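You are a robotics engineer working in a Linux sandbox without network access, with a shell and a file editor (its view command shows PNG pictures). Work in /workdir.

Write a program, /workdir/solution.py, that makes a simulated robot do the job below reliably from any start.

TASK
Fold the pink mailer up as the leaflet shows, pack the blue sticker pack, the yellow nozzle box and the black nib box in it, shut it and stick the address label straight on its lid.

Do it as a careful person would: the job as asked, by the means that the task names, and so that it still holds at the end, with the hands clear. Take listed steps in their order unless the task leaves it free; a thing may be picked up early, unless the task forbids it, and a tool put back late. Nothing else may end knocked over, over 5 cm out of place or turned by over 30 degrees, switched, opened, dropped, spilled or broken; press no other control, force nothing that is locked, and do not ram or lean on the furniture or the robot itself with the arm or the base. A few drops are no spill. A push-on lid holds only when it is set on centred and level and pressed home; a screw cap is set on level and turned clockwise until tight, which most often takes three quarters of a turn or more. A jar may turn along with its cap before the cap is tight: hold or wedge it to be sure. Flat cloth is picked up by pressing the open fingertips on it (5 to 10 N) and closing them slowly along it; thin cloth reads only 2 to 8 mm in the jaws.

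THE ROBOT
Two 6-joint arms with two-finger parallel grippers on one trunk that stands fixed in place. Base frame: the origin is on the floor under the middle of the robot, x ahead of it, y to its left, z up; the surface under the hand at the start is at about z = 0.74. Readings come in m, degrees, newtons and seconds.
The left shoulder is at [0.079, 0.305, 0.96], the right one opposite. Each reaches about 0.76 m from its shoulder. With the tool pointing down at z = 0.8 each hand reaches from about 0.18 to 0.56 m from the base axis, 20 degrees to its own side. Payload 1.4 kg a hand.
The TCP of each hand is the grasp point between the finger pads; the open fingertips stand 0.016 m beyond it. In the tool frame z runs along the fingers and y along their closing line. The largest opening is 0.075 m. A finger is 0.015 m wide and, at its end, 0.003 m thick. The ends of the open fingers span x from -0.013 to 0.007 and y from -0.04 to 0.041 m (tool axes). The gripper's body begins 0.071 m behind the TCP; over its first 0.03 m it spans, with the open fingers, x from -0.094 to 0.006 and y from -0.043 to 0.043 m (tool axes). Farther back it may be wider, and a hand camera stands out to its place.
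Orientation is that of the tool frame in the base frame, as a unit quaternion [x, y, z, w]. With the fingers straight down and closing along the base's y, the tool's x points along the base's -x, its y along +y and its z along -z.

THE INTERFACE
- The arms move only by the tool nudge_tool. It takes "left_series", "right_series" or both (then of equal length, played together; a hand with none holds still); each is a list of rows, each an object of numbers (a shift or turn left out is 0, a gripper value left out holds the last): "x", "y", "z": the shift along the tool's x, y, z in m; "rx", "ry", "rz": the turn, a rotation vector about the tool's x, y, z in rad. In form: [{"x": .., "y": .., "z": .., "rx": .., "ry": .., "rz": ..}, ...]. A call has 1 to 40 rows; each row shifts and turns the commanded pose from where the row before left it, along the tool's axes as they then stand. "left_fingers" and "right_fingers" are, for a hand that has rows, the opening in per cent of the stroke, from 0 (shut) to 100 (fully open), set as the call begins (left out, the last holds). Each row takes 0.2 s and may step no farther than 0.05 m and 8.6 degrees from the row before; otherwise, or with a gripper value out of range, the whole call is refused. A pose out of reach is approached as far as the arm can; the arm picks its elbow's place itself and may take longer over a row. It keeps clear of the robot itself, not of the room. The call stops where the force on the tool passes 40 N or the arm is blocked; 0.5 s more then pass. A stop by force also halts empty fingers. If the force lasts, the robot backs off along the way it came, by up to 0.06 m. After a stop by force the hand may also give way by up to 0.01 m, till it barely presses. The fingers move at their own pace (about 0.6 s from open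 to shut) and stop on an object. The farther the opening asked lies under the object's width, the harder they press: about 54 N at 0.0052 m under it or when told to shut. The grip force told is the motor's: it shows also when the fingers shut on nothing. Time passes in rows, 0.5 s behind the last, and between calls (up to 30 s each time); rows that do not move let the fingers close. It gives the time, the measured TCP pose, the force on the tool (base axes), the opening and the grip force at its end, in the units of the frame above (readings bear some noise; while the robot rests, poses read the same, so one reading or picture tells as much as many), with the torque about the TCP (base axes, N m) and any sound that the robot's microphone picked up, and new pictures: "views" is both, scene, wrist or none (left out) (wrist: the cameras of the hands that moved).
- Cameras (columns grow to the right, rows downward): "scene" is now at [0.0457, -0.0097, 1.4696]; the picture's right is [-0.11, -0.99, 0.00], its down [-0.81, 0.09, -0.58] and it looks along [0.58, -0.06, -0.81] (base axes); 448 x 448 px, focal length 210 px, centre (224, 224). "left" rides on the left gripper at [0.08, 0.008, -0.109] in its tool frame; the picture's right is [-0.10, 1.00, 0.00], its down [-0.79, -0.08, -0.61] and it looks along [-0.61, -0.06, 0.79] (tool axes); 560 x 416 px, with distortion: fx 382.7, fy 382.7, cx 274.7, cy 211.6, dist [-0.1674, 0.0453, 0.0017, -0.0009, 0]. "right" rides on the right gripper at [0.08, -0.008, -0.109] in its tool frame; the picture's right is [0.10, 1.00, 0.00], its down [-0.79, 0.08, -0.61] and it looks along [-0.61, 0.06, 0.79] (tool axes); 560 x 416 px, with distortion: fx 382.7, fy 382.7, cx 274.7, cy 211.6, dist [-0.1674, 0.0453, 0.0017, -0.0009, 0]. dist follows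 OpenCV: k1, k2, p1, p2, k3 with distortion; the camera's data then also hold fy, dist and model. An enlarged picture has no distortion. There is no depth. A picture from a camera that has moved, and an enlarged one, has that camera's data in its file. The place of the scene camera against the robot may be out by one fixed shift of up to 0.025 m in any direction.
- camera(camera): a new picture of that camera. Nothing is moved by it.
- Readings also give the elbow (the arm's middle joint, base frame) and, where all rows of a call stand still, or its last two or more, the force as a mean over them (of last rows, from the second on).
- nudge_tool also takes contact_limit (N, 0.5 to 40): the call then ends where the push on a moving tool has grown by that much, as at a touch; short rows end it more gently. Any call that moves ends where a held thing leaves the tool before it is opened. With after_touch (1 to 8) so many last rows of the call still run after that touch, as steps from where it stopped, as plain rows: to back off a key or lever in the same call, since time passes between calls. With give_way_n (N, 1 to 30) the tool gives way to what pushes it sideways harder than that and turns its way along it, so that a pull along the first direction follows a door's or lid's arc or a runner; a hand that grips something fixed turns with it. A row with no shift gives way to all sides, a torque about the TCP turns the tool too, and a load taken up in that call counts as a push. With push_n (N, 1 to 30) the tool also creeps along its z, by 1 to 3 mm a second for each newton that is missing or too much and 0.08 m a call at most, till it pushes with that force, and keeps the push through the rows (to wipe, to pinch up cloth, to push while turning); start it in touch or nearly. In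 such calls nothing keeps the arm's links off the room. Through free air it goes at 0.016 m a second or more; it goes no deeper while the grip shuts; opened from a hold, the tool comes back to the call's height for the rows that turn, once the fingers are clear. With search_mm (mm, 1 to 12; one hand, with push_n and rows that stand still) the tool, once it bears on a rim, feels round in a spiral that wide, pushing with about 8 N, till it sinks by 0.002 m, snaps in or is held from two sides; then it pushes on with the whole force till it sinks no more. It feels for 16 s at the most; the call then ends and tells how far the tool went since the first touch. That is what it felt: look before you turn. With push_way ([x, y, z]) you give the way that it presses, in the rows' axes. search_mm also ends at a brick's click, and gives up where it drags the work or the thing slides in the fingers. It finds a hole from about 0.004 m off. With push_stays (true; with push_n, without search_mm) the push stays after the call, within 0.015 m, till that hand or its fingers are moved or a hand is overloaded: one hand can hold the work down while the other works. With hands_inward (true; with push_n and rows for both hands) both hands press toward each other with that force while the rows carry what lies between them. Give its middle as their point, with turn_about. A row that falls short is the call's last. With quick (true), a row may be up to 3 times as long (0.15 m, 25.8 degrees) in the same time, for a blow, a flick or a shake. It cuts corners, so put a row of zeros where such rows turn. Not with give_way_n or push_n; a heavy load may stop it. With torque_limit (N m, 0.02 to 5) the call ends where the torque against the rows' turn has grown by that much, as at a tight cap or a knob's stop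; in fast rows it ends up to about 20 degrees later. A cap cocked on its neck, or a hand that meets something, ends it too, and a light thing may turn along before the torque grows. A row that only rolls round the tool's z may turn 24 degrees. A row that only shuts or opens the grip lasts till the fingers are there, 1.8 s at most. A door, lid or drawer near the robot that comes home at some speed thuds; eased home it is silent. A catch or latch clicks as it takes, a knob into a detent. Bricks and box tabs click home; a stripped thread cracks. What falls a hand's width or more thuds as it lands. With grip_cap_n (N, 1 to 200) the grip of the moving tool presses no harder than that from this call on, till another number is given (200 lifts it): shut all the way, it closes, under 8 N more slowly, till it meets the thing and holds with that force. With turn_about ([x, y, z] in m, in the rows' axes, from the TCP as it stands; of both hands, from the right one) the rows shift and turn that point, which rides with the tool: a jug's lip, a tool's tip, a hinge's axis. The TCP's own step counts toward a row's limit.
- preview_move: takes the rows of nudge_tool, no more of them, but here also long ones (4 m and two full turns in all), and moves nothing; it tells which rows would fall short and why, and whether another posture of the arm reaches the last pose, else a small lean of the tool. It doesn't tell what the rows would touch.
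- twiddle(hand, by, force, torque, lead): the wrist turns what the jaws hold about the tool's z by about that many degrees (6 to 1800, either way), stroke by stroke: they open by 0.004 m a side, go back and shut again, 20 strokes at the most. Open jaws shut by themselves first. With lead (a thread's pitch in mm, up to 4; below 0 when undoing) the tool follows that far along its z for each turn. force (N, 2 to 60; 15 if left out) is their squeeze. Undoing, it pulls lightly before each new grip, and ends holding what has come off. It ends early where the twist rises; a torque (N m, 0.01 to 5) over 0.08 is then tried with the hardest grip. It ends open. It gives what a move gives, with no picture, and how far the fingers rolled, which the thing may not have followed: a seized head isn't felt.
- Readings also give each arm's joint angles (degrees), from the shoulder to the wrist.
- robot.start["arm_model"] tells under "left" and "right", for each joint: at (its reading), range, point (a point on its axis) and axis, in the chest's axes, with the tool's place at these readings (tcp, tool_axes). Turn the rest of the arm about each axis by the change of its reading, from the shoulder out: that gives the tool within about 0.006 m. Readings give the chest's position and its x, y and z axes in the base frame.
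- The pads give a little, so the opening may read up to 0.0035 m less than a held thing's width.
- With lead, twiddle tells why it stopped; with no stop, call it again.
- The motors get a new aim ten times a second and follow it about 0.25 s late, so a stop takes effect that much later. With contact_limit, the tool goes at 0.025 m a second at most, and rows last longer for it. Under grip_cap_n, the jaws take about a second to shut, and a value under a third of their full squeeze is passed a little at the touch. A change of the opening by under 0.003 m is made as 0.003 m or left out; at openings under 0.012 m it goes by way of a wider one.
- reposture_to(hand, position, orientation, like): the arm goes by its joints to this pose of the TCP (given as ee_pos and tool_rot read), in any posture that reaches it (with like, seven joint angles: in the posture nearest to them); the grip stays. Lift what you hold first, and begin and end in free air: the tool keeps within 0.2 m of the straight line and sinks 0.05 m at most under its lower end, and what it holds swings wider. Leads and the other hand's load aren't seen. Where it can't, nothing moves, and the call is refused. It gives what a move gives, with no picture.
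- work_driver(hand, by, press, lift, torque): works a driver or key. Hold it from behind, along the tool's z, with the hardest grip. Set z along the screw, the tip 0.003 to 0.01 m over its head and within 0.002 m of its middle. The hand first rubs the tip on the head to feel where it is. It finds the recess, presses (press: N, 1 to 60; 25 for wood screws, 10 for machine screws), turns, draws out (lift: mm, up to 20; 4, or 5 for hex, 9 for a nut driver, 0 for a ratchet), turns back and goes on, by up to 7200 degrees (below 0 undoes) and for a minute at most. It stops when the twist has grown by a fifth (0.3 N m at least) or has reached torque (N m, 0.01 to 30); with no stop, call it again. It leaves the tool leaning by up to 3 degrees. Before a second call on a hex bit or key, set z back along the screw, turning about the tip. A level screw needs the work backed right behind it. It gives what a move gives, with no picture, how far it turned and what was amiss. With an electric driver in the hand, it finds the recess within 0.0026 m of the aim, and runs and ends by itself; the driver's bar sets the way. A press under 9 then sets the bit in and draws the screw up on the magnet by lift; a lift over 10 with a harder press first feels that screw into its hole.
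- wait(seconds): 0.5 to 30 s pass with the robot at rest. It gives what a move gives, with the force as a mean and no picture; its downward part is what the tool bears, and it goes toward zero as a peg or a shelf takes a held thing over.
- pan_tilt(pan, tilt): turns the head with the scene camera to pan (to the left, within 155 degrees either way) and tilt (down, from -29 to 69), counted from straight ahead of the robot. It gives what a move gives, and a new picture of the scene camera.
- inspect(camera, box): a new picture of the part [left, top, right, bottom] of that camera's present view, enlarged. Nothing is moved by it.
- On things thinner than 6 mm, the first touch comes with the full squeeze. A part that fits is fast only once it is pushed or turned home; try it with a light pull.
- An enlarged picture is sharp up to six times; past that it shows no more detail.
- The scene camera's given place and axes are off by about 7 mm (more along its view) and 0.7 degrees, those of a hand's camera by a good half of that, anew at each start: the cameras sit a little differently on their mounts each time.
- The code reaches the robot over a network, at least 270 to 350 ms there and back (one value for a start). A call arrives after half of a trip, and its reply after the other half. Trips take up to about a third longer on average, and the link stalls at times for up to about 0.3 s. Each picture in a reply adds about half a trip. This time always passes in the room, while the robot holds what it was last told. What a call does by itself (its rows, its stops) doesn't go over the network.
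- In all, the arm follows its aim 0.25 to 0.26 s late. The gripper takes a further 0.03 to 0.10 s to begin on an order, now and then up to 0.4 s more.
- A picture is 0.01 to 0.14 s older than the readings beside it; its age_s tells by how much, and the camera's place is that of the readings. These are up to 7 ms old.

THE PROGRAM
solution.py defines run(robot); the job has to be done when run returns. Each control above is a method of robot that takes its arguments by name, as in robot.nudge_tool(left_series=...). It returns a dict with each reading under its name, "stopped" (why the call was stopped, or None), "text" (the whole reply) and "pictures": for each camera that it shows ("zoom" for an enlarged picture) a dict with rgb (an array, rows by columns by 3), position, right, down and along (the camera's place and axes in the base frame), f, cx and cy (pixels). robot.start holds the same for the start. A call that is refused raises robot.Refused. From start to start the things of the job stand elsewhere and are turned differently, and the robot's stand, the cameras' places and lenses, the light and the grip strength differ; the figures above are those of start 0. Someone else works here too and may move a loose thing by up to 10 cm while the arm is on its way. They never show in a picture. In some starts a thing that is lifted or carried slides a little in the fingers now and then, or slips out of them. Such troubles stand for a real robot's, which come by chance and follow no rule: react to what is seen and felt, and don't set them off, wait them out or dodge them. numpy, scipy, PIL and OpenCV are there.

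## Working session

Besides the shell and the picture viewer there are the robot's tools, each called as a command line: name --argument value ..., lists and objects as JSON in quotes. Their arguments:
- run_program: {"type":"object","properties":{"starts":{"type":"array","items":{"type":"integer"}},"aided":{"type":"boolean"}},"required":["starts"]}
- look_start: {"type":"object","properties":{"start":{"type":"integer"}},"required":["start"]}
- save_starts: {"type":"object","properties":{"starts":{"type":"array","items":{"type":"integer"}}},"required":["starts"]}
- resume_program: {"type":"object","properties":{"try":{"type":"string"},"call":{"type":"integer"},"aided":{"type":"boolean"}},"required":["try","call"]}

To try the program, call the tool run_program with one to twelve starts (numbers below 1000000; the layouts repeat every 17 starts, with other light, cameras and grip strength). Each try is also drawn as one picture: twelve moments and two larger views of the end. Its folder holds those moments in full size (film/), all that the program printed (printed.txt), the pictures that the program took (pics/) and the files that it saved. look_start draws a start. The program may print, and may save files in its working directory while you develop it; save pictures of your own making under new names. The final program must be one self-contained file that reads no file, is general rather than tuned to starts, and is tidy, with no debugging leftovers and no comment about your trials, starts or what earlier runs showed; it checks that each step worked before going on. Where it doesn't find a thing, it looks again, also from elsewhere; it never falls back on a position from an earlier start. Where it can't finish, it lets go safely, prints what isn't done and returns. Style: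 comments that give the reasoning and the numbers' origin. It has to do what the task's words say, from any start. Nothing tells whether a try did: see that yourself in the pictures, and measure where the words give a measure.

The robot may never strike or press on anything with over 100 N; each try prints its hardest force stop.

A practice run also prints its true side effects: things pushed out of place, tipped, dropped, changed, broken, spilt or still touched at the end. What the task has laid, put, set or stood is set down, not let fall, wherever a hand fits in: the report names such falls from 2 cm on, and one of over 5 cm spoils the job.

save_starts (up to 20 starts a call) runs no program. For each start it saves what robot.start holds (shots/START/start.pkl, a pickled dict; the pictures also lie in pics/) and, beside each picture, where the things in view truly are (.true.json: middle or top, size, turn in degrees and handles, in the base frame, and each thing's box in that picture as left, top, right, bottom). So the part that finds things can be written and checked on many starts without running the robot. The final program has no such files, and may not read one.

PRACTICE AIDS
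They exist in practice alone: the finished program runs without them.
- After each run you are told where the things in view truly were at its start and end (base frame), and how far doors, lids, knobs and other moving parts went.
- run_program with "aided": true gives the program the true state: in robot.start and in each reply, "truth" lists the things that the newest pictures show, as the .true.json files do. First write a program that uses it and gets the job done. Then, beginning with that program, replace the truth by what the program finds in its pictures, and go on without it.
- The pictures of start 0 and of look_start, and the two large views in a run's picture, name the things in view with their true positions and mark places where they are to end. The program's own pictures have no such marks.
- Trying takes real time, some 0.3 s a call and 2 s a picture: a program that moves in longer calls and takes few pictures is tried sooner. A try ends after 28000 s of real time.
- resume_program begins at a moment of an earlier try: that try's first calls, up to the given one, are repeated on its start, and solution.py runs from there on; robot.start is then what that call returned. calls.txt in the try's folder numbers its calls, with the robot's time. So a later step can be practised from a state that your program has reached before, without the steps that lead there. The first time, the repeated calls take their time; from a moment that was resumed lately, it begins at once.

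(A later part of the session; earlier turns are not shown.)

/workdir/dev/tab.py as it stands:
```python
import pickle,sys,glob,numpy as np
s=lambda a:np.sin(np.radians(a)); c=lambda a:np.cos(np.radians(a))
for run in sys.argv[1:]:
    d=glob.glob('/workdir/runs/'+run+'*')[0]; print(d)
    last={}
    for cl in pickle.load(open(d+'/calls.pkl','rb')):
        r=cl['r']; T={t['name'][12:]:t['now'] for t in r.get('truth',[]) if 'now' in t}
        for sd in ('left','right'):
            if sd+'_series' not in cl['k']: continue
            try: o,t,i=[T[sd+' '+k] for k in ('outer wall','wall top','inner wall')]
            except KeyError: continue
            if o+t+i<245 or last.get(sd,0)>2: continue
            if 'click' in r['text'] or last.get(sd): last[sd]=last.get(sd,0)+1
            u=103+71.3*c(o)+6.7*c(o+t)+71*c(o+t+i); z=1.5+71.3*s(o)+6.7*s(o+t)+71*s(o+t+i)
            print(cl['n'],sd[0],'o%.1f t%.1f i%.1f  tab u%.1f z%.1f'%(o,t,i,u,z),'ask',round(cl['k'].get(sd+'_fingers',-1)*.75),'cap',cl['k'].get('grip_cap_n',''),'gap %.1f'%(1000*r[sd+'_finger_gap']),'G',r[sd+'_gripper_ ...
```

```bash
cd /workdir; python3 dev/tab.py 071_start218 071_start226; tail -60 runs/071_start218/log.txt
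```

```text
/workdir/runs/071_start218
157 l o89.2 t58.8 i103.3  tab u75.6 z9.1 ask 26 cap 20 gap 24.8 G 2.7 Fz 4.7  
158 l o90.4 t60.2 i119.5  tab u96.8 z5.1 ask 0 cap 200 gap 9.2 G 53.7 Fz 8.9  
159 l o90.4 t60.2 i119.4  tab u96.7 z5.1 ask -1 cap  gap 9.2 G 53.8 Fz 9.7  
160 l o90.3 t58.4 i119.8  tab u95.0 z5.3 ask 13 cap  gap 13.3 G 1.4 Fz 3.4  
161 l o90.0 t67.8 i111.2  tab u95.6 z4.3 ask -1 cap  gap 13.3 G 0.8 Fz 26.2  
162 l o90.0 t78.3 i101.6  tab u96.3 z3.2 ask -1 cap  gap 12.6 G 0.4 Fz 25.0  
163 l o89.5 t85.9 i93.5  tab u95.6 z2.3 ask -1 cap  gap 12.2 G 0.0 Fz 24.8 CLICK 
164 l o89.5 t91.1 i88.3  tab u95.6 z1.7 ask -1 cap  gap 12.2 G 0.0 Fz 23.4  
165 l o89.6 t91.6 i88.8  tab u96.8 z1.7 ask 5 cap 20 gap 8.8 G 31.4 Fz 11.8  
173 r o90.4 t22.7 i135.3  tab u73.7 z12.9 ask 26 cap 20 gap 25.2 G 3.1 Fz 7.4  
174 r o90.4 t56.5 i122.9  tab u96.6 z5.5 ask 0 cap 200 gap 9.2 G 54.5 Fz 7.2  
175 r o90.4 t57.4 i122.1  tab u96.7 z5.4 ask -1 cap  gap 9.2 G 54.1 Fz 9.8  
176 r o90.5 t53.5 i124.3  tab u94.9 z5.8 ask 13 cap  gap 12.2 G 16.4 Fz 3.3  
177 r o89.8 t74.6 i105.3  tab u96.4 z3.6 ask -1 cap  gap 12.9 G 0.8 Fz 21.4  
178 r o89.7 t81.4 i98.9  tab u96.8 z2.8 ask -1 cap  gap 12.9 G 0.0 Fz 23.5 CLICK 
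179 r o89.6 t83.5 i95.9  tab u95.6 z2.6 ask -1 cap  gap 12.6 G 0.0 Fz 23.7  
180 r o89.6 t89.4 i90.8  tab u96.6 z1.9 ask -1 cap  gap 12.6 G 0.0 Fz 13.7  
/workdir/runs/071_start226
168 l o90.3 t31.3 i127.3  tab u73.6 z12.3 ask 26 cap 20 gap 25.5 G 3.5 Fz 6.9  
169 l o90.4 t57.1 i122.4  tab u96.7 z5.4 ask 0 cap 200 gap 8.7 G 59.9 Fz 9.7  
170 l o90.4 t58.0 i121.6  tab u96.8 z5.3 ask -1 cap  gap 9.0 G 59.8 Fz 10.8  
171 l o90.4 t58.2 i121.0  tab u96.3 z5.3 ask 13 cap  gap 11.8 G 6.5 Fz 0.1  
172 l o90.3 t64.5 i115.3  tab u96.7 z4.7 ask -1 cap  gap 11.8 G 6.4 Fz 26.4  
173 l o90.3 t69.3 i110.7  tab u96.7 z4.1 ask -1 cap  gap 11.2 G 2.7 Fz 25.6  
174 l o89.7 t70.1 i107.4  tab u93.6 z4.2 ask -1 cap  gap 13.7 G 0.0 Fz 25.8  
175 l o89.7 t62.6 i110.1  tab u88.1 z5.5 ask 18 cap  gap 17.9 G 0.0 Fz -3.1  
176 l o90.3 t70.6 i109.4  tab u96.7 z4.0 ask 0 cap 200 gap 8.7 G 60.3 Fz 3.5  
177 l o90.4 t71.1 i109.0  tab u96.8 z3.9 ask -1 cap  gap 9.0 G 59.7 Fz 5.1  
178 l o90.1 t66.4 i113.5  tab u96.7 z4.5 ask 13 cap  gap 12.9 G 0.3 Fz 2.0  
179 l o90.1 t74.7 i105.2  tab u96.4 z3.6 ask -1 cap  gap 12.9 G 0.2 Fz 22.7  
180 l o89.7 t85.3 i95.0  tab u96.7 z2.4 ask -1 cap  gap 13.2 G 1.0 Fz 26.4 CLICK 
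181 l o89.5 t94.4 i85.0  tab u95.6 z1.4 ask -1 cap  gap 12.3 G 0.2 Fz 25.4  
182 l o89.6 t94.4 i85.0  tab u95.6 z1.3 ask -1 cap  gap 12.6 G 0.0 Fz 21.8  
191 r o89.9 t98.8 i59.8  tab u70.5 z5.7 ask 26 cap 20 gap 26.3 G 1.4 Fz 3.5  
192 r o90.4 t69.3 i110.7  tab u96.7 z4.1 ask 0 cap 200 gap 9.2 G 60.2 Fz 9.0  
193 r o90.4 t69.6 i110.4  tab u96.7 z4.1 ask -1 cap  gap 9.5 G 60.0 Fz 12.2  
194 r o90.3 t69.8 i110.2  tab u96.7 z4.1 ask 13 cap  gap 11.8 G 5.9 Fz 4.5  
195 r o90.3 t81.0 i99.3  tab u96.7 z2.8 ask -1 cap  gap 11.2 G 3.0 Fz 17.3 CLICK 
196 r o89.6 t83.1 i96.3  tab u95.6 z2.7 ask -1 cap  gap 13.7 G 0.1 Fz 14.3  
197 r o89.7 t86.7 i93.7  tab u96.8 z2.2 ask 5 cap 20 gap 8.7 G 33.9 Fz 6.1  
[278]over r(2,50,251.3)F(-1,0,1)g62 
[279]lowered r(-2,-83,134.5)F(0,-1,2)g62 lid=50 tuck=65
[280]ready r(-2,-83,134.3)F(1,-0,3)g62 l(1,69,53.6)F(2,9,-1)g0 bW=91
[281]((-59,112,18,5),([1.4,-8.3,-3.5])) r(-0,-53,115.5)F(3,-5,1)g63 l(1,65,54.7)F(-0,6,0)g0 lid=47 tuck=104
[282]((-51,103,13,5),([1.4,-5.,-1.9])) r(-1,-50,104.9)F(-1,-1,2)g62 l(0,64,54.5)F(1,4,-0)g0 Lt=90 Rt=88 Rw=93 lid=50 tuck=112
[283]((-51,99,13,5),([1.6,-3.6,-3.1])) r(-1,-51,102.1)F(-1,1,4)g62 l(0,64,54.5)F(1,5,-0)g0 
[284]((-51,84,16,5),([2.4,-1.1,-3.8])) r(-2,-53,87.8)F(1,-1,6)g62 l(0,64,54.5)F(1,4,0)g0 lid=60
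[285]takenover r(-1,6,104.7)F(1,-1,3)g75 l(1,71,54.7)F(0,7,-1)g0 lid=63 tuck=95 |2,2 y-1 t0
[286]home r(5,-7,77.8)F(2,-4,14)g75 l(1,70,54.6)F(1,4,-1)g0 fW=91 lid=87 tuck=50 |7,-4 y-1 t0
[288]released r(1,-2,198.9)F(0,-2,-3)g75 lid=54 tuck=54 |6,-3 y-1 t0
[290]look 
    seen [412.  -6.] y-0.0 moved [ 5. -3.] share 0.46 lid:3 tuck:11
[291]over r(2,1,244.8)F(-0,0,2)g62 
[292]lowered r(3,-85,131.4)F(-0,0,1)g62 
[293]ready r(3,-85,131.2)F(0,1,1)g62 l(1,69,53.9)F(2,6,-1)g0 tuck=56
[294]((-59,112,18,5),([-0.,-7.,-1.2])) r(2,-54,113.2)F(3,-5,1)g62 l(2,66,56.0)F(2,7,1)g0 tuck=100 |-0,2 y-1 t0
[295]((-51,103,13,5),([0.,0.7,-0.3])) r(2,-54,103.3)F(1,-4,2)g62 l(2,66,55.8)F(0,7,-0)g0 lid=59 tuck=103 |-0,2 y-1 t0
[296]((-51,99,13,5),([0.1,1.3,-0.9])) r(2,-55,99.9)F(2,-4,3)g62 l(2,66,55.8)F(1,6,0)g0  |-0,2 y-1 t0
[297]((-51,84,16,5),([1.9,-1.5,-2.2])) r(-0,-51,86.2)F(1,-3,4)g62 l(2,67,55.6)F(0,6,-1)g0 bW=90 lid=66 tuck=110 |-0,2 y-1 t0
[298]takenover r(3,-0,97.8)F(-1,1,1)g75 l(2,71,55.7)F(2,10,-1)g0 lid=72 tuck=102 |0,-2 y-2 t0
[299]home r(8,-11,73.9)F(1,-4,9)g75 l(2,72,55.9)F(1,-2,0)g0 bW=91 fW=89 lid=91 tuck=88 |1,-4 y-2 t0
[301]released r(1,-1,198.7)F(1,-0,-3)g75  |1,-3 y-2 t0
[303]look 
    seen [408.  -8.] y-1.5 moved [-0. -3.] share 0.66 lid:4 tuck:83
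[304]over r(4,-61,172.0)F(-1,-0,2)g62 
[305]lowered r(0,-73,116.7)F(-0,1,1)g62 
[306]ready r(0,-73,116.6)F(-0,1,1)g62 l(1,71,55.2)F(2,8,-1)g0 
[307]((-59,112,18,5),([1.9,-23.6,-4.3])) r(-2,-43,116.3)F(2,-2,-0)g62 l(0,60,56.7)F(2,9,-2)g0  |1,-6 y-0 t0
[308]((-51,103,13,5),([0.4,0.7,-1.6])) r(-0,-60,104.6)F(1,-3,0)g62 l(0,60,56.2)F(1,3,0)g0  |1,-6 y-0 t0
[309]((-51,99,13,5),([-0.6,0.6,-0.2])) r(1,-60,99.2)F(0,-0,2)g62 l(0,60,56.2)F(1,3,0)g0  |1,-6 y-0 t0
[310]((-51,84,16,5),([0.4,0.4,-1.7])) r(-0,-59,85.7)F(0,1,1)g62 l(0,60,56.2)F(0,3,-0)g0  |1,-6 y-0 t0
[311]takenover r(9,-7,93.7)F(2,-3,0)g75 l(1,72,57.2)F(-1,-4,-0)g0  |1,2 y-0 t0
[312]home r(15,-17,72.3)F(4,-6,19)g74 l(1,72,57.1)F(-0,-4,0)g0  |1,2 y-0 t0
[314]released r(2,0,197.3)F(-2,1,-2)g75  |-4,7 y-0 t0
[316]look  |1,-2 y-0 t0
    seen [409.  -3.] y-1.6 moved [-5.  9.] share 0.78 lid:92 tuck:86
== shut the lid: call 316 t=790
    [318] addr [482. 404.] -27 s0.69 err [-1.  0.] -0.9
    [319] addr [480. 409.] -27 s0.73 err [2.1 4.9] -0.9
   soft [ 19.  -21.5  86.9] -21.882917236212553 86.8298245314679 1.0 [2.9 0.7 0.5] 0.8
   hard [ 19.  -21.1  86.8] 0.0 [ 1.5 -0.7  0.5] 54.1
[330]peeled l(-400,42,175.8)F(-1,-0,-1)g0  |1,-2 y-0 t0
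    address label [-409.9   60.6  148. ] -10.3 60
    [331] addr [500. 414.] -20 s0.11 
    glance [-0. -0.] -0.0 0.82
[335]laid l(38,-19,87.2)F(-0,-0,1)g0  |1,-1 y-3 t0
    address label [15.7 11.6 86. ] -3.3 2
[338]held l(38,-19,87.1)F(0,-0,2)g0 r(86,46,72.2)F(1,-3,11)g0  |1,-2 y-3 t0
    address label [15.7 10.6 86. ] -3.3 2
[341]open l(38,-60,85.1)F(4,1,-1)g16 r(86,46,72.2)F(0,-3,11)g0  |1,-2 y-3 t0
    address label [15.8  3.6 72. ] -3.3 2
[343]left r(86,46,72.3)F(2,-2,11)g0  |1,-2 y-3 t0
    address label [15.8  3.6 72. ] -3.3 2
[347]stuck r(20,-34,143.2)F(0,-1,-3)g0  |1,-2 y-3 t0
    address label [15.8  3.6 72. ] -3.3 2
[350]look 
    seen [409.  -3.] y-4.6 moved [-0. -1.] share 0.83 lid:91
    [350] addr [410. -18.] -5 s0.61 err [1.  2.3] -0.3
== stick the label on: call 350 t=867
== see that the lid has stayed shut: call 350 t=867
```

```bash
cd /workdir; ls runs/071_start218 runs/071_start226; grep -n -i "glance\|stop" runs/071_start226/log.txt | head -60
```

```text
runs/071_start218:
calls.pkl
calls.txt
film
film.png
keep.pkl
log.txt
pics
printed.txt
solution.py
v_01_look.png
v_02_look.png
v_03_look.png
v_04_look.png
v_05_look.png
v_06_look.png
v_07_look.png
v_08_look.png
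v_09_look.png
v_10_look.png
v_11_look.png
v_12_look.png
v_13_look.png
v_14_look.png
v_15_look.png
v_16_look.png
v_17_look.png
v_18_look.png
v_19_look.png
v_20_look.png
v_21_look.png

runs/071_start226:
calls.pkl
calls.txt
film
film.png
keep.pkl
log.txt
pics
printed.txt
solution.py
v_01_look.png
v_02_look.png
v_03_look.png
v_04_look.png
v_05_look.png
v_06_look.png
v_07_look.png
v_08_look.png
v_09_look.png
v_10_look.png
v_11_look.png
v_12_look.png
v_13_look.png
v_14_look.png
v_15_look.png
v_16_look.png
v_17_look.png
v_18_look.png
v_19_look.png
v_20_look.png
v_21_look.png
v_22_look.png
26:  !! 48 stopped in row 3 (right hand): the force on the tool passed its limit at 40 N 
151:    glance [-0.   0.1] 0.0 0.69
175:    glance [-0.1  0.1] -0.0 0.66
185:    glance [-0.2 -0.1] 0.0 0.65
236:    glance [-0.1  0.2] -0.0 0.76
```

```bash
cd /workdir; cat runs/071_start226/log.txt | cut -c1-190 | sed -n 1,270p
```

```text
cal [1.3 0.8 1.9 2.8 1.4 1.6 0.5 1.7 1.6 2.7 0.8 1.1] 
  [-0.5 -0.1  0.2  0.2 -0.9  0.6] [ 1.  -2.1 -0.5] [-0.2  2.4 -3.3] 
  [ 0.1 -0.3  0.3 -0.7  1.7 -1.1] [-1.4  1.7  1.3] [-4.1 -1.1 10.9]
gauge [ 3.5 -3.3  0. ] 0.2 scene [-2.9 10.5  3.9] [-0.5 -0.1 -0. ]
    [14] addr [354. 292.] 12 s0.84 err [-1.8  1.1] 0.2
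    [16] blue [ 561. -520.] 66 s0.98 err [1.1 0.7] 0.2
    [18] yell [ 640. -555.] 66 s0.90 err [0.6 0.9] 0.2
    [20] blac [ 483. -485.] 66 s0.71 err [ 1.7 -0.4] 0.2
== find the things: call 20 t=26
station (array([ 212., -704.]), array([1024.,  552.])) [366. -82.   0.] 0
longer 0.2 0.5
[28]look 
    seen [371. -78.] y-3.6 moved [-4.  5.] share 0.89
longer 0.6 0.7
[35]look 
    seen [367. -80.] y-1.8 moved [-2.  1.] share 0.88
== lay the blank out: call 35 t=71
[37]press r(0,-103,1.9)F(-1,1,25)g75 
[38]shut r(1,-104,1.8)F(-3,0,24)g69 
[39]35 r(2,-67,3.5)F(-3,1,24)g67 fW=34
[41]rest fW=11
[43]look 
    seen [366. -80.] y-1.8 moved [ 0. -1.] share 0.89 front:10
[44]hop 
[46]hold l(-2,26,-0.5)F(0,1,20)g0 
  !! 48 stopped in row 3 (right hand): the force on the tool passed its limit at 40 N 
[50]45 r(71,-115,39.5)F(1,-9,-4)g64 l(-2,20,-2.8)F(1,4,22)g0 fW=42
[51]78 r(72,-78,59.0)F(2,-7,2)g63 l(-2,20,-2.8)F(1,3,22)g0 fW=79
[52]128 r(71,-31,44.6)F(-1,-6,3)g63 l(-2,20,-2.8)F(1,5,22)g0 fW=132
[53]flat r(71,-26,39.0)F(2,-4,9)g63 l(-2,20,-2.8)F(0,4,23)g0 Lfe=-8 Rfe=-8 fW=139
[54]rest r(70,-89,97.9)F(1,1,-2)g63 Lfe=-1 Rfe=-1 fW=81
[61]look 
    seen [366. -80.] y-1.8 moved [ 0. -0.] share 0.84 front:81
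== fold the front wall: call 61 t=144
[63]wallheld r(67,-66,49.6)F(1,-2,2)g3 fW=90 |-2,1 y0 t0
[64]swept l(-69,-50,41.0)F(0,3,0)g52 r(67,-63,49.5)F(1,-2,2)g3 Lfe=165 |-0,4 y-1 t0
[65]clamped l(-64,-60,42.6)F(-2,-2,0)g8 r(67,-64,49.6)F(2,-1,2)g3 Lfe=172 |-1,3 y0 t0
[68]ear l(-64,-61,98.7)F(-1,0,-1)g52 Lfe=96 fW=82 |-1,3 y0 t0
[70]look 
    seen [370. -80.] y-2.1 moved [-0.  3.] share 0.84 front earL:95
== fold the left front ear: call 70 t=170
[72]wallheld l(-67,-63,51.1)F(-0,-1,1)g3 fW=90 |-1,2 y0 t0
[73]swept r(69,-49,41.5)F(-0,6,-3)g52 l(-68,-62,51.1)F(-1,0,2)g3 Rfe=165 |-3,7 y1 t0
[74]clamped r(65,-59,42.8)F(-2,2,0)g7 l(-68,-62,51.0)F(-2,-0,2)g3 Rfe=172 |-3,5 y0 t0
[77]ear r(65,-62,99.4)F(-1,0,-2)g52 Rfe=95 fW=82 |-2,5 y0 t0
[79]look 
    seen [374. -79.] y-1.9 moved [-2.  5.] share 0.81 front earR:96
== fold the right front ear: call 79 t=196
[80]hop 
[82]hold r(38,42,2.7)F(1,2,17)g0 
[84]touch l(-166,91,-0.4)F(3,3,8)g64 
[85]22 l(-153,91,17.9)F(-6,-0,-2)g64 r(39,42,2.7)F(2,2,15)g0 Lbe=16
[86]top l(-134,91,48.2)F(-1,9,4)g64 r(39,42,2.7)F(1,1,15)g0 Lbe=52
[89]45 l(-131,94,31.4)F(-2,1,-3)g64 r(38,42,2.7)F(2,1,16)g0 
[90]78 l(-104,94,48.0)F(-2,-3,-2)g64 r(38,42,2.7)F(1,2,16)g0 Lbe=84
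[91]128 l(-74,93,36.2)F(-1,0,2)g64 r(38,42,2.7)F(2,1,16)g0 Lbe=128
[92]flat l(-62,92,8.1)F(-3,-3,10)g64 r(38,42,2.7)F(1,1,14)g0 Lbe=172
[93]rest l(-126,93,96.2)F(-2,-4,-2)g64 Lbe=95
[96]look 
    seen [375. -77.] y-2.0 moved [-1.  0.] share 0.78 back earL:103
== fold the left back ear: call 96 t=240
[97]hop 
[99]hold l(-38,42,1.7)F(-2,-2,16)g0 
[101]touch r(165,91,0.6)F(1,1,11)g64 
[102]22 r(152,91,19.5)F(7,-0,-1)g65 l(-38,42,1.8)F(-2,-1,17)g0 Rbe=17
[103]top r(133,91,48.5)F(5,-0,3)g65 l(-38,42,1.8)F(-0,-0,16)g0 Rbe=51
[106]45 r(131,92,32.0)F(1,0,-2)g64 l(-38,42,1.8)F(-1,-1,15)g0 Rbe=50
[107]78 r(104,91,47.0)F(2,0,-2)g64 l(-38,42,1.8)F(-1,-0,17)g0 Rbe=82
[108]128 r(74,92,36.4)F(2,-4,2)g64 l(-38,42,1.8)F(-2,0,16)g0 Rbe=126
[109]flat r(62,90,8.8)F(1,3,11)g64 l(-38,42,1.7)F(-1,1,15)g0 Rbe=172
[110]rest r(125,91,97.9)F(1,2,-3)g64 Rbe=94
[113]look 
    seen [375. -78.] y-2.0 moved [1. 0.] share 0.84 back earR:95
== fold the right back ear: call 113 t=283
[114]hop 
[116]hold r(14,-11,3.7)F(1,-0,15)g0 
[118]touch l(-255,1,-1.2)F(0,1,6)g64 
[119]22 l(-245,1,19.3)F(-4,5,-2)g64 r(14,-11,3.7)F(0,-0,15)g0 Li=5 Lo=2 Lt=5
[120]top l(-221,1,56.1)F(-5,5,2)g64 r(14,-11,3.7)F(-0,0,14)g0 Li=34 Lo=-0 Lt=18
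[124]before l(-253,-0,10.1)F(-1,-3,1)g0 Li=12 Lt=3
[125]60 l(-166,0,101.9)F(-1,6,-1)g0 r(14,-11,3.7)F(0,-1,15)g0 Li=46 Lo=30 Lt=20
[126]110 l(-61,-0,103.6)F(-3,-3,2)g0 r(14,-11,3.7)F(-0,-0,14)g0 Li=56 Lo=79
[127]rest l(-201,1,159.2)F(0,1,-2)g0 Li=26 Lo=36 Lt=8
[130]look 
    seen [376. -78.] y-2.0 moved [0. 1.] share 0.72 outerL:36 innerL:23
== raise the left side: call 130 t=330
[131]hop 
[133]hold l(-16,-8,3.1)F(-1,-1,15)g0 
[135]touch r(256,1,-0.1)F(1,-2,9)g64 
[136]22 r(244,1,19.8)F(7,0,-1)g64 l(-15,-8,3.1)F(-0,-1,16)g0 Ri=5 Ro=2 Rt=5
[137]top r(220,2,57.1)F(5,-0,1)g64 l(-15,-8,3.1)F(-1,0,15)g0 Ri=32 Ro=-0 Rt=20
[141]before r(254,-0,10.0)F(1,1,-0)g0 Ri=10 Rt=4
[142]60 r(168,-0,100.4)F(3,-2,-2)g0 l(-15,-9,3.2)F(-0,-0,16)g0 Ri=39 Ro=29 Rt=24
[143]110 r(62,-1,102.9)F(0,-1,4)g0 l(-15,-9,3.1)F(-0,-0,15)g0 Ri=44 Ro=83 Rt=25
[144]rest r(201,-1,160.9)F(-0,-0,-2)g0 Ri=20 Ro=38 Rt=10
[147]look 
    seen [376. -79.] y-1.8 moved [1. 0.] share 0.76 outerR:38 innerR:28
== raise the right side: call 147 t=376
[150]earheld r(100,101,42.0)F(-0,0,1)g2 Rbe=90
[151]swung r(98,73,56.2)F(0,0,7)g2 bW=32
[153]earheld l(-101,77,55.7)F(1,0,2)g2 Lbe=90
[156]swung l(-100,53,57.3)F(2,-0,6)g2 
[158]earheld r(99,53,56.4)F(2,-2,1)g2 
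[161]swung r(99,30,45.9)F(-2,-0,2)g2 bW=86
[162]held r(99,27,43.2)F(-0,-1,14)g2 
[163]ready l(-227,23,69.5)F(-1,-0,3)g44 r(99,27,43.1)F(1,-1,12)g2 
[164]up l(-101,23,112.9)F(-2,-1,2)g44 r(99,27,43.1)F(-2,0,11)g2 Li=34 Lo=76 Lt=12
[165]75 l(-72,20,81.0)F(-0,-0,4)g44 r(99,27,43.1)F(-0,0,12)g2 Li=64 Lo=90 Lt=24
[166]120 l(-83,20,53.1)F(1,0,2)g44 r(99,27,43.1)F(-0,-1,12)g2 Lfe=90 Li=124 Lt=22
[167]14 l(-106,22,41.9)F(-1,-0,1)g30 r(99,27,43.1)F(0,-1,11)g2 Li=127 Lt=18
[168]0 l(-106,28,35.3)F(-4,-4,7)g26 r(100,27,43.0)F(0,-1,11)g2 Lt=31
[169]squeezed l(-105,29,35.0)F(-8,-1,10)g9 r(101,27,42.9)F(1,0,10)g2 Li=122 Lt=57 |1,3 y-1 t0
[171]twisted l(-104,28,33.0)F(-1,-2,0)g12 r(101,27,43.0)F(1,-1,10)g2 Li=121 |2,3 y0 t0
[172]palm l(-95,-39,79.0)F(-0,-5,26)g12 r(101,27,42.9)F(-0,1,8)g2 Li=115 Lt=64 |2,3 y-1 t0
[173]harder l(-96,-41,76.2)F(2,-3,26)g11 r(101,27,42.9)F(0,-1,9)g2 Li=111 Lt=69 |2,3 y-1 t0
[174]letoff l(-99,-40,77.5)F(6,-1,26)g14 r(101,27,42.9)F(0,-0,10)g2 Li=107 |2,3 y-1 t0
[176]squeezed l(-104,25,31.8)F(-6,-4,4)g9 r(101,27,43.2)F(3,0,7)g2 Li=109 |2,3 y0 t1
[178]twisted l(-105,25,31.4)F(-0,-1,2)g13 r(101,27,43.2)F(1,-0,8)g2 Li=114 Lt=66 |2,3 y-1 t0
[179]palm l(-96,-42,78.1)F(2,-4,23)g13 r(101,27,43.2)F(-0,-0,7)g2 Li=105 Lt=75 |2,3 y-1 t0
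  !! 180 heard: click, click
[180]harder l(-97,-43,74.7)F(3,-3,26)g13 r(101,27,43.1)F(0,0,9)g2 Li=95 Lt=85 |2,3 y-1 t0
[181]letoff l(-101,-43,74.4)F(7,-1,25)g12 r(101,27,43.1)F(-0,0,8)g2 Li=85 Lt=94 |2,3 y-1 t0
[182]home l(-100,-42,76.4)F(3,-1,22)g13 r(101,27,43.1)F(0,-0,8)g2  |2,3 y-1 t0
[185]letgo l(-99,-38,79.4)F(1,-2,12)g9 r(99,29,45.5)F(1,-3,1)g40  |2,4 y-1 t0
[186]ready r(227,21,69.3)F(1,0,2)g44 l(-99,-38,79.4)F(0,-3,12)g9 fW=88 |2,4 y-1 t0
[187]up r(102,21,110.3)F(2,1,1)g44 l(-99,-38,79.4)F(0,-2,12)g9 Ri=24 Ro=80 Rt=13 |2,4 y-1 t0
[188]75 r(71,19,82.3)F(1,-1,5)g44 l(-99,-38,79.4)F(0,-3,12)g9 Ri=46 Ro=90 Rt=36 |2,4 y-1 t0
[189]120 r(81,20,55.2)F(-1,1,1)g44 l(-99,-38,79.4)F(1,-2,12)g9 Rfe=90 Ri=51 Ro=87 Rt=83 |2,4 y-1 t0
[190]14 r(106,22,42.5)F(1,1,-2)g32 l(-99,-38,79.4)F(-0,-2,13)g9 Rt=92 |2,4 y-1 t0
[191]0 r(104,25,34.3)F(3,-3,4)g26 l(-99,-38,79.4)F(-0,-3,12)g9 Ri=60 Ro=90 Rt=99 |2,4 y-1 t0
[192]squeezed r(105,30,36.1)F(8,-2,9)g9 l(-100,-38,79.1)F(-0,-1,12)g9 Ri=111 Rt=69 |-1,7 y1 t0
[194]twisted r(105,28,34.1)F(1,-0,4)g12 l(-100,-38,79.1)F(1,-0,12)g9  |-1,7 y1 t0
  !! 195 heard: click, click
[195]palm r(96,-39,78.6)F(-3,-1,17)g11 l(-100,-38,79.1)F(-1,-0,11)g9 Ri=99 Rt=81 |-1,7 y1 t0
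[196]home r(99,-40,78.2)F(-4,1,14)g14 l(-100,-38,79.1)F(-0,-2,12)g9 Ri=96 Rt=83 |-1,7 y1 t0
[200]rolled l(-101,28,123.0)F(-1,-0,-4)g36 r(97,29,123.4)F(1,2,-2)g36 Li=86 Ri=94 Rt=86 |0,6 y0 t0
[202]look 
    seen [417.  -0.] y0.3 moved [0. 7.] share 0.66
== lock the side walls: call 202 t=494
    [202] blue [387. -85.] -90 s0.00 
    [204] blue [ 561. -520.] 66 s0.98 err [1.1 0.7] 0.2
[207]ontop r(519,136,25.4)F(-1,-2,10)g36 
[208]drawn r(493,78,26.1)F(2,3,3)g36 
[209]back r(505,105,26.4)F(-3,-6,4)g36 
[212]look 
    seen [417.  -0.] y0.4 moved [ 0. -0.] share 0.69
    [212] blue [387. -85.] -90 s0.00 
    [214] blue [ 530. -506.] 69 s0.98 err [1.3 0.1] -0.8
    [217] blue [ 526. -508.] 69 s0.96 err [4.7 2.5] -0.8
[219]held r(524,100,18.6)F(3,4,1)g52 
    glance [-0.   0.1] 0.0 0.69
[222]over r(-52,-14,114.1)F(-0,-0,1)g52 bW=89
[223]down r(-52,-14,18.3)F(3,-4,12)g52 Lt=93
[227]look 
    seen [417.  -0.] y0.4 moved [-0.  0.] share 0.67
    [227] blue [417.  47.] 0 s0.79 err [-0.1 -0.2] -1.2
    [227] yell [387. -85.] -90 s0.00 
    [229] yell [ 640. -555.] 66 s0.88 err [0.6 0.9] 0.2
[231]ontop r(555,212,25.9)F(-4,-8,9)g38 
[232]drawn r(504,101,26.2)F(1,3,3)g38 
[233]back r(516,128,27.0)F(-2,-3,3)g35 
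[236]look 
    seen [417.  -0.] y0.5 moved [-0. -0.] share 0.68
    [236] yell [387. -85.] -90 s0.00 
    [238] yell [ 554. -516.] 67 s0.83 err [0.8 0. ] -0.8
[241]ontop r(514,128,25.3)F(-2,-4,7)g35 
[242]drawn r(494,79,25.9)F(1,4,3)g35 
[243]back r(505,106,26.3)F(-2,-7,5)g35 
[246]look 
    seen [417.  -0.] y0.4 moved [ 0. -0.] share 0.65
    [246] yell [387. -85.] -90 s0.00 
    [248] yell [ 534. -508.] 67 s0.83 err [0.6 0.4] 0.2
    [251] yell [ 530. -509.] 67 s0.86 err [3.9 2.9] 0.2
[253]held r(524,103,17.6)F(2,2,0)g47 
    glance [-0.1  0.1] -0.0 0.66
[256]over r(5,-14,112.0)F(-0,-1,2)g47 
[257]down r(6,-14,12.5)F(0,-2,6)g47 
[261]look 
    seen [417.  -0.] y0.4 moved [-0.  0.] share 0.65
    [261] yell [415.  -9.] 0 s0.91 err [-0.9  0.9] 0.8
    [261] blac [437.  53.] -90 s0.23 
    [263] blac [ 464. -476.] 67 s0.59 err [ 1.5 -0. ] -0.8
    [266] blac [ 456. -486.] 66 s0.55 err [ 4.8 12.4] 0.2
[268]held r(491,32,16.5)F(-0,0,-1)g39 
    glance [-0.2 -0.1] 0.0 0.65
[271]over r(59,-15,113.7)F(5,-4,0)g39 
[272]down r(59,-13,15.5)F(1,-2,5)g39 
[276]look 
    seen [417.  -1.] y0.6 moved [ 1. -0.] share 0.64
    [276] blac [415. -62.] 1 s0.74 err [-0.4  3.3] 0.7
== pack the goods: call 276 t=642
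[279]lidheld r(125,81,153.5)F(0,2,1)g46 l(-63,64,189.0)F(-1,-2,-0)g2 
[280]swept r(117,38,152.4)F(3,6,-0)g46 l(-63,62,187.0)F(-2,-4,8)g2 Rw=40 |-1,-4 y-1 t0
[281]swept r(82,28,153.0)F(2,-7,0)g46 l(-62,62,187.6)F(-0,3,7)g2 Rw=110 |-0,-2 y-0 t0
[282]swept r(59,58,153.6)F(2,-7,0)g46 l(-62,61,187.2)F(1,4,8)g2 Rw=172
[283]clamped r(58,61,151.0)F(-0,6,1)g7 l(-63,64,188.9)F(1,-1,0)g2 
[287]wing r(121,61,222.8)F(-2,-6,-2)g50 Rw=94
[289]look 
    seen [418.   0.] y0.7 moved [-1.  0.] share 0.67 wingR:93
== fold the right wing: call 289 t=671
[292]lidheld l(-127,81,151.2)F(1,4,1)g45 r(62,63,190.3)F(-0,-3,-0)g2 
[293]swept l(-119,37,150.9)F(-4,7,0)g45 r(62,62,187.9)F(1,-7,3)g2 Lw=35 |3,-4 y3 t0
[294]swept l(-83,29,151.7)F(-4,4,0)g46 r(61,61,187.7)F(3,-1,5)g2 Lw=113 |2,-4 y3 t0
[295]swept l(-61,57,151.6)F(-2,-9,-0)g46 r(62,61,187.2)F(1,-5,5)g2 Lw=172
[296]clamped l(-59,62,150.7)F(-0,5,2)g7 r(62,64,189.5)F(1,3,-0)g3  |2,2 y1 t0
[300]wing l(-122,63,222.0)F(1,-5,-1)g50 Lw=96 |2,3 y-0 t0
[302]look 
    seen [420.  -2.] y1.0 moved [2. 2.] share 0.70 wingL:94
== fold the left wing: call 302 t=700
[306]50 l(-47,42,214.1)F(-1,1,9)g2 lid=3 tuck=48 |0,0 y0 t3
[307]100 l(-48,35,199.6)F(-1,-1,8)g2 tuck=84 |0,1 y-1 t2
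[310]tuck l(-110,15,244.1)F(1,3,0)g30 lid=-1 tuck=47 |1,1 y0 t0
[312]look 
    seen [421.  -4.] y0.9 moved [2. 1.] share 0.71 tuck:41
== fold the tuck: call 312 t=729
[313]over r(2,29,251.0)F(0,-2,-0)g62 
[314]lowered r(-1,-82,132.1)F(0,-0,2)g62 fW=90 lid=51 tuck=66
[315]ready r(-1,-82,131.9)F(0,0,3)g62 l(-2,69,55.6)F(1,5,-1)g0 bW=91
[316]((-59,112,18,5),([-1.6,-10.2,-1.5])) r(0,-52,113.5)F(1,-4,2)g63 l(-1,64,55.7)F(0,6,0)g0 lid=48 tuck=106
[317]((-51,103,13,5),([-0.4,-4.8,-2.3])) r(-1,-50,105.3)F(1,-2,3)g62 l(-1,64,55.6)F(1,5,-1)g0 lid=51 tuck=112
[318]((-51,99,13,5),([1.3,-3.5,-1.2])) r(-3,-51,100.2)F(-2,3,2)g62 l(-1,64,55.5)F(-0,4,1)g0 Lw=88 lid=54
[319]((-51,84,16,5),([2.1,-2.1,-3.3])) r(-3,-53,87.3)F(0,-0,3)g62 l(-1,64,55.5)F(1,5,-1)g0 lid=61 tuck=114
[320]takenover r(-2,10,106.3)F(2,-0,4)g75 l(-1,70,55.8)F(1,5,-1)g0 tuck=104 |2,3 y0 t0
[321]home r(7,-7,74.8)F(0,-1,13)g75 l(-1,70,55.8)F(0,3,-1)g0 lid=91 tuck=88 |8,-7 y-1 t0
[323]released r(1,-1,199.9)F(2,-2,-4)g75  |7,-6 y-1 t0
[325]look 
    seen [413. -10.] y-0.2 moved [ 7. -4.] share 0.77 lid:91 tuck:95
== shut the lid: call 325 t=771
    [327] addr [354. 292.] 12 s0.84 err [-1.8  1.1] 0.2
    [328] addr [354. 298.] 12 s0.82 err [4.3 0.8] 0.2
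   soft [ -1.7 -22.8  86.8] -21.882917236212553 86.8298245314679 0.3 [ 2.4 -1.5  1.1] 39.3
   hard [ -1.7 -23.   86.6] 0.3 [ 1.4  0.3 -0.4] 38.7
[339]peeled l(-308,-71,175.4)F(1,1,-1)g0 
    address label [-304.1  -54.6  151. ] 12.4 59
    [340] addr [370. 318.] 17 s0.09 
    glance [-0.1  0.2] -0.0 0.76
[344]laid l(18,-20,86.4)F(1,0,1)g0 
    address label [19.4 11.7 85. ] 0.4 3
[347]held l(18,-20,86.2)F(-1,0,1)g0 r(85,46,73.5)F(0,5,11)g0 
    address label [19.4 11.7 85. ] 0.4 3
[350]open l(17,-62,86.3)F(3,1,-1)g16 r(84,46,73.6)F(-1,4,10)g0 
    address label [19.5  4.7 72. ] 0.4 3
[352]left r(84,46,73.6)F(1,2,10)g0 
    address label [19.5  4.7 72. ] 0.4 3
[356]stuck r(19,-36,145.2)F(1,-0,-3)g0 
    address label [19.5  4.7 72. ] 0.4 2
[359]look 
    seen [413. -10.] y-0.1 moved [-0. -0.] share 0.79 lid:92
    [359] addr [416. -30.] -0 s0.71 err [-0.5  1.8] 0.3
== stick the label on: call 359 t=846
== see that the lid has stayed shut: call 359 t=846
```

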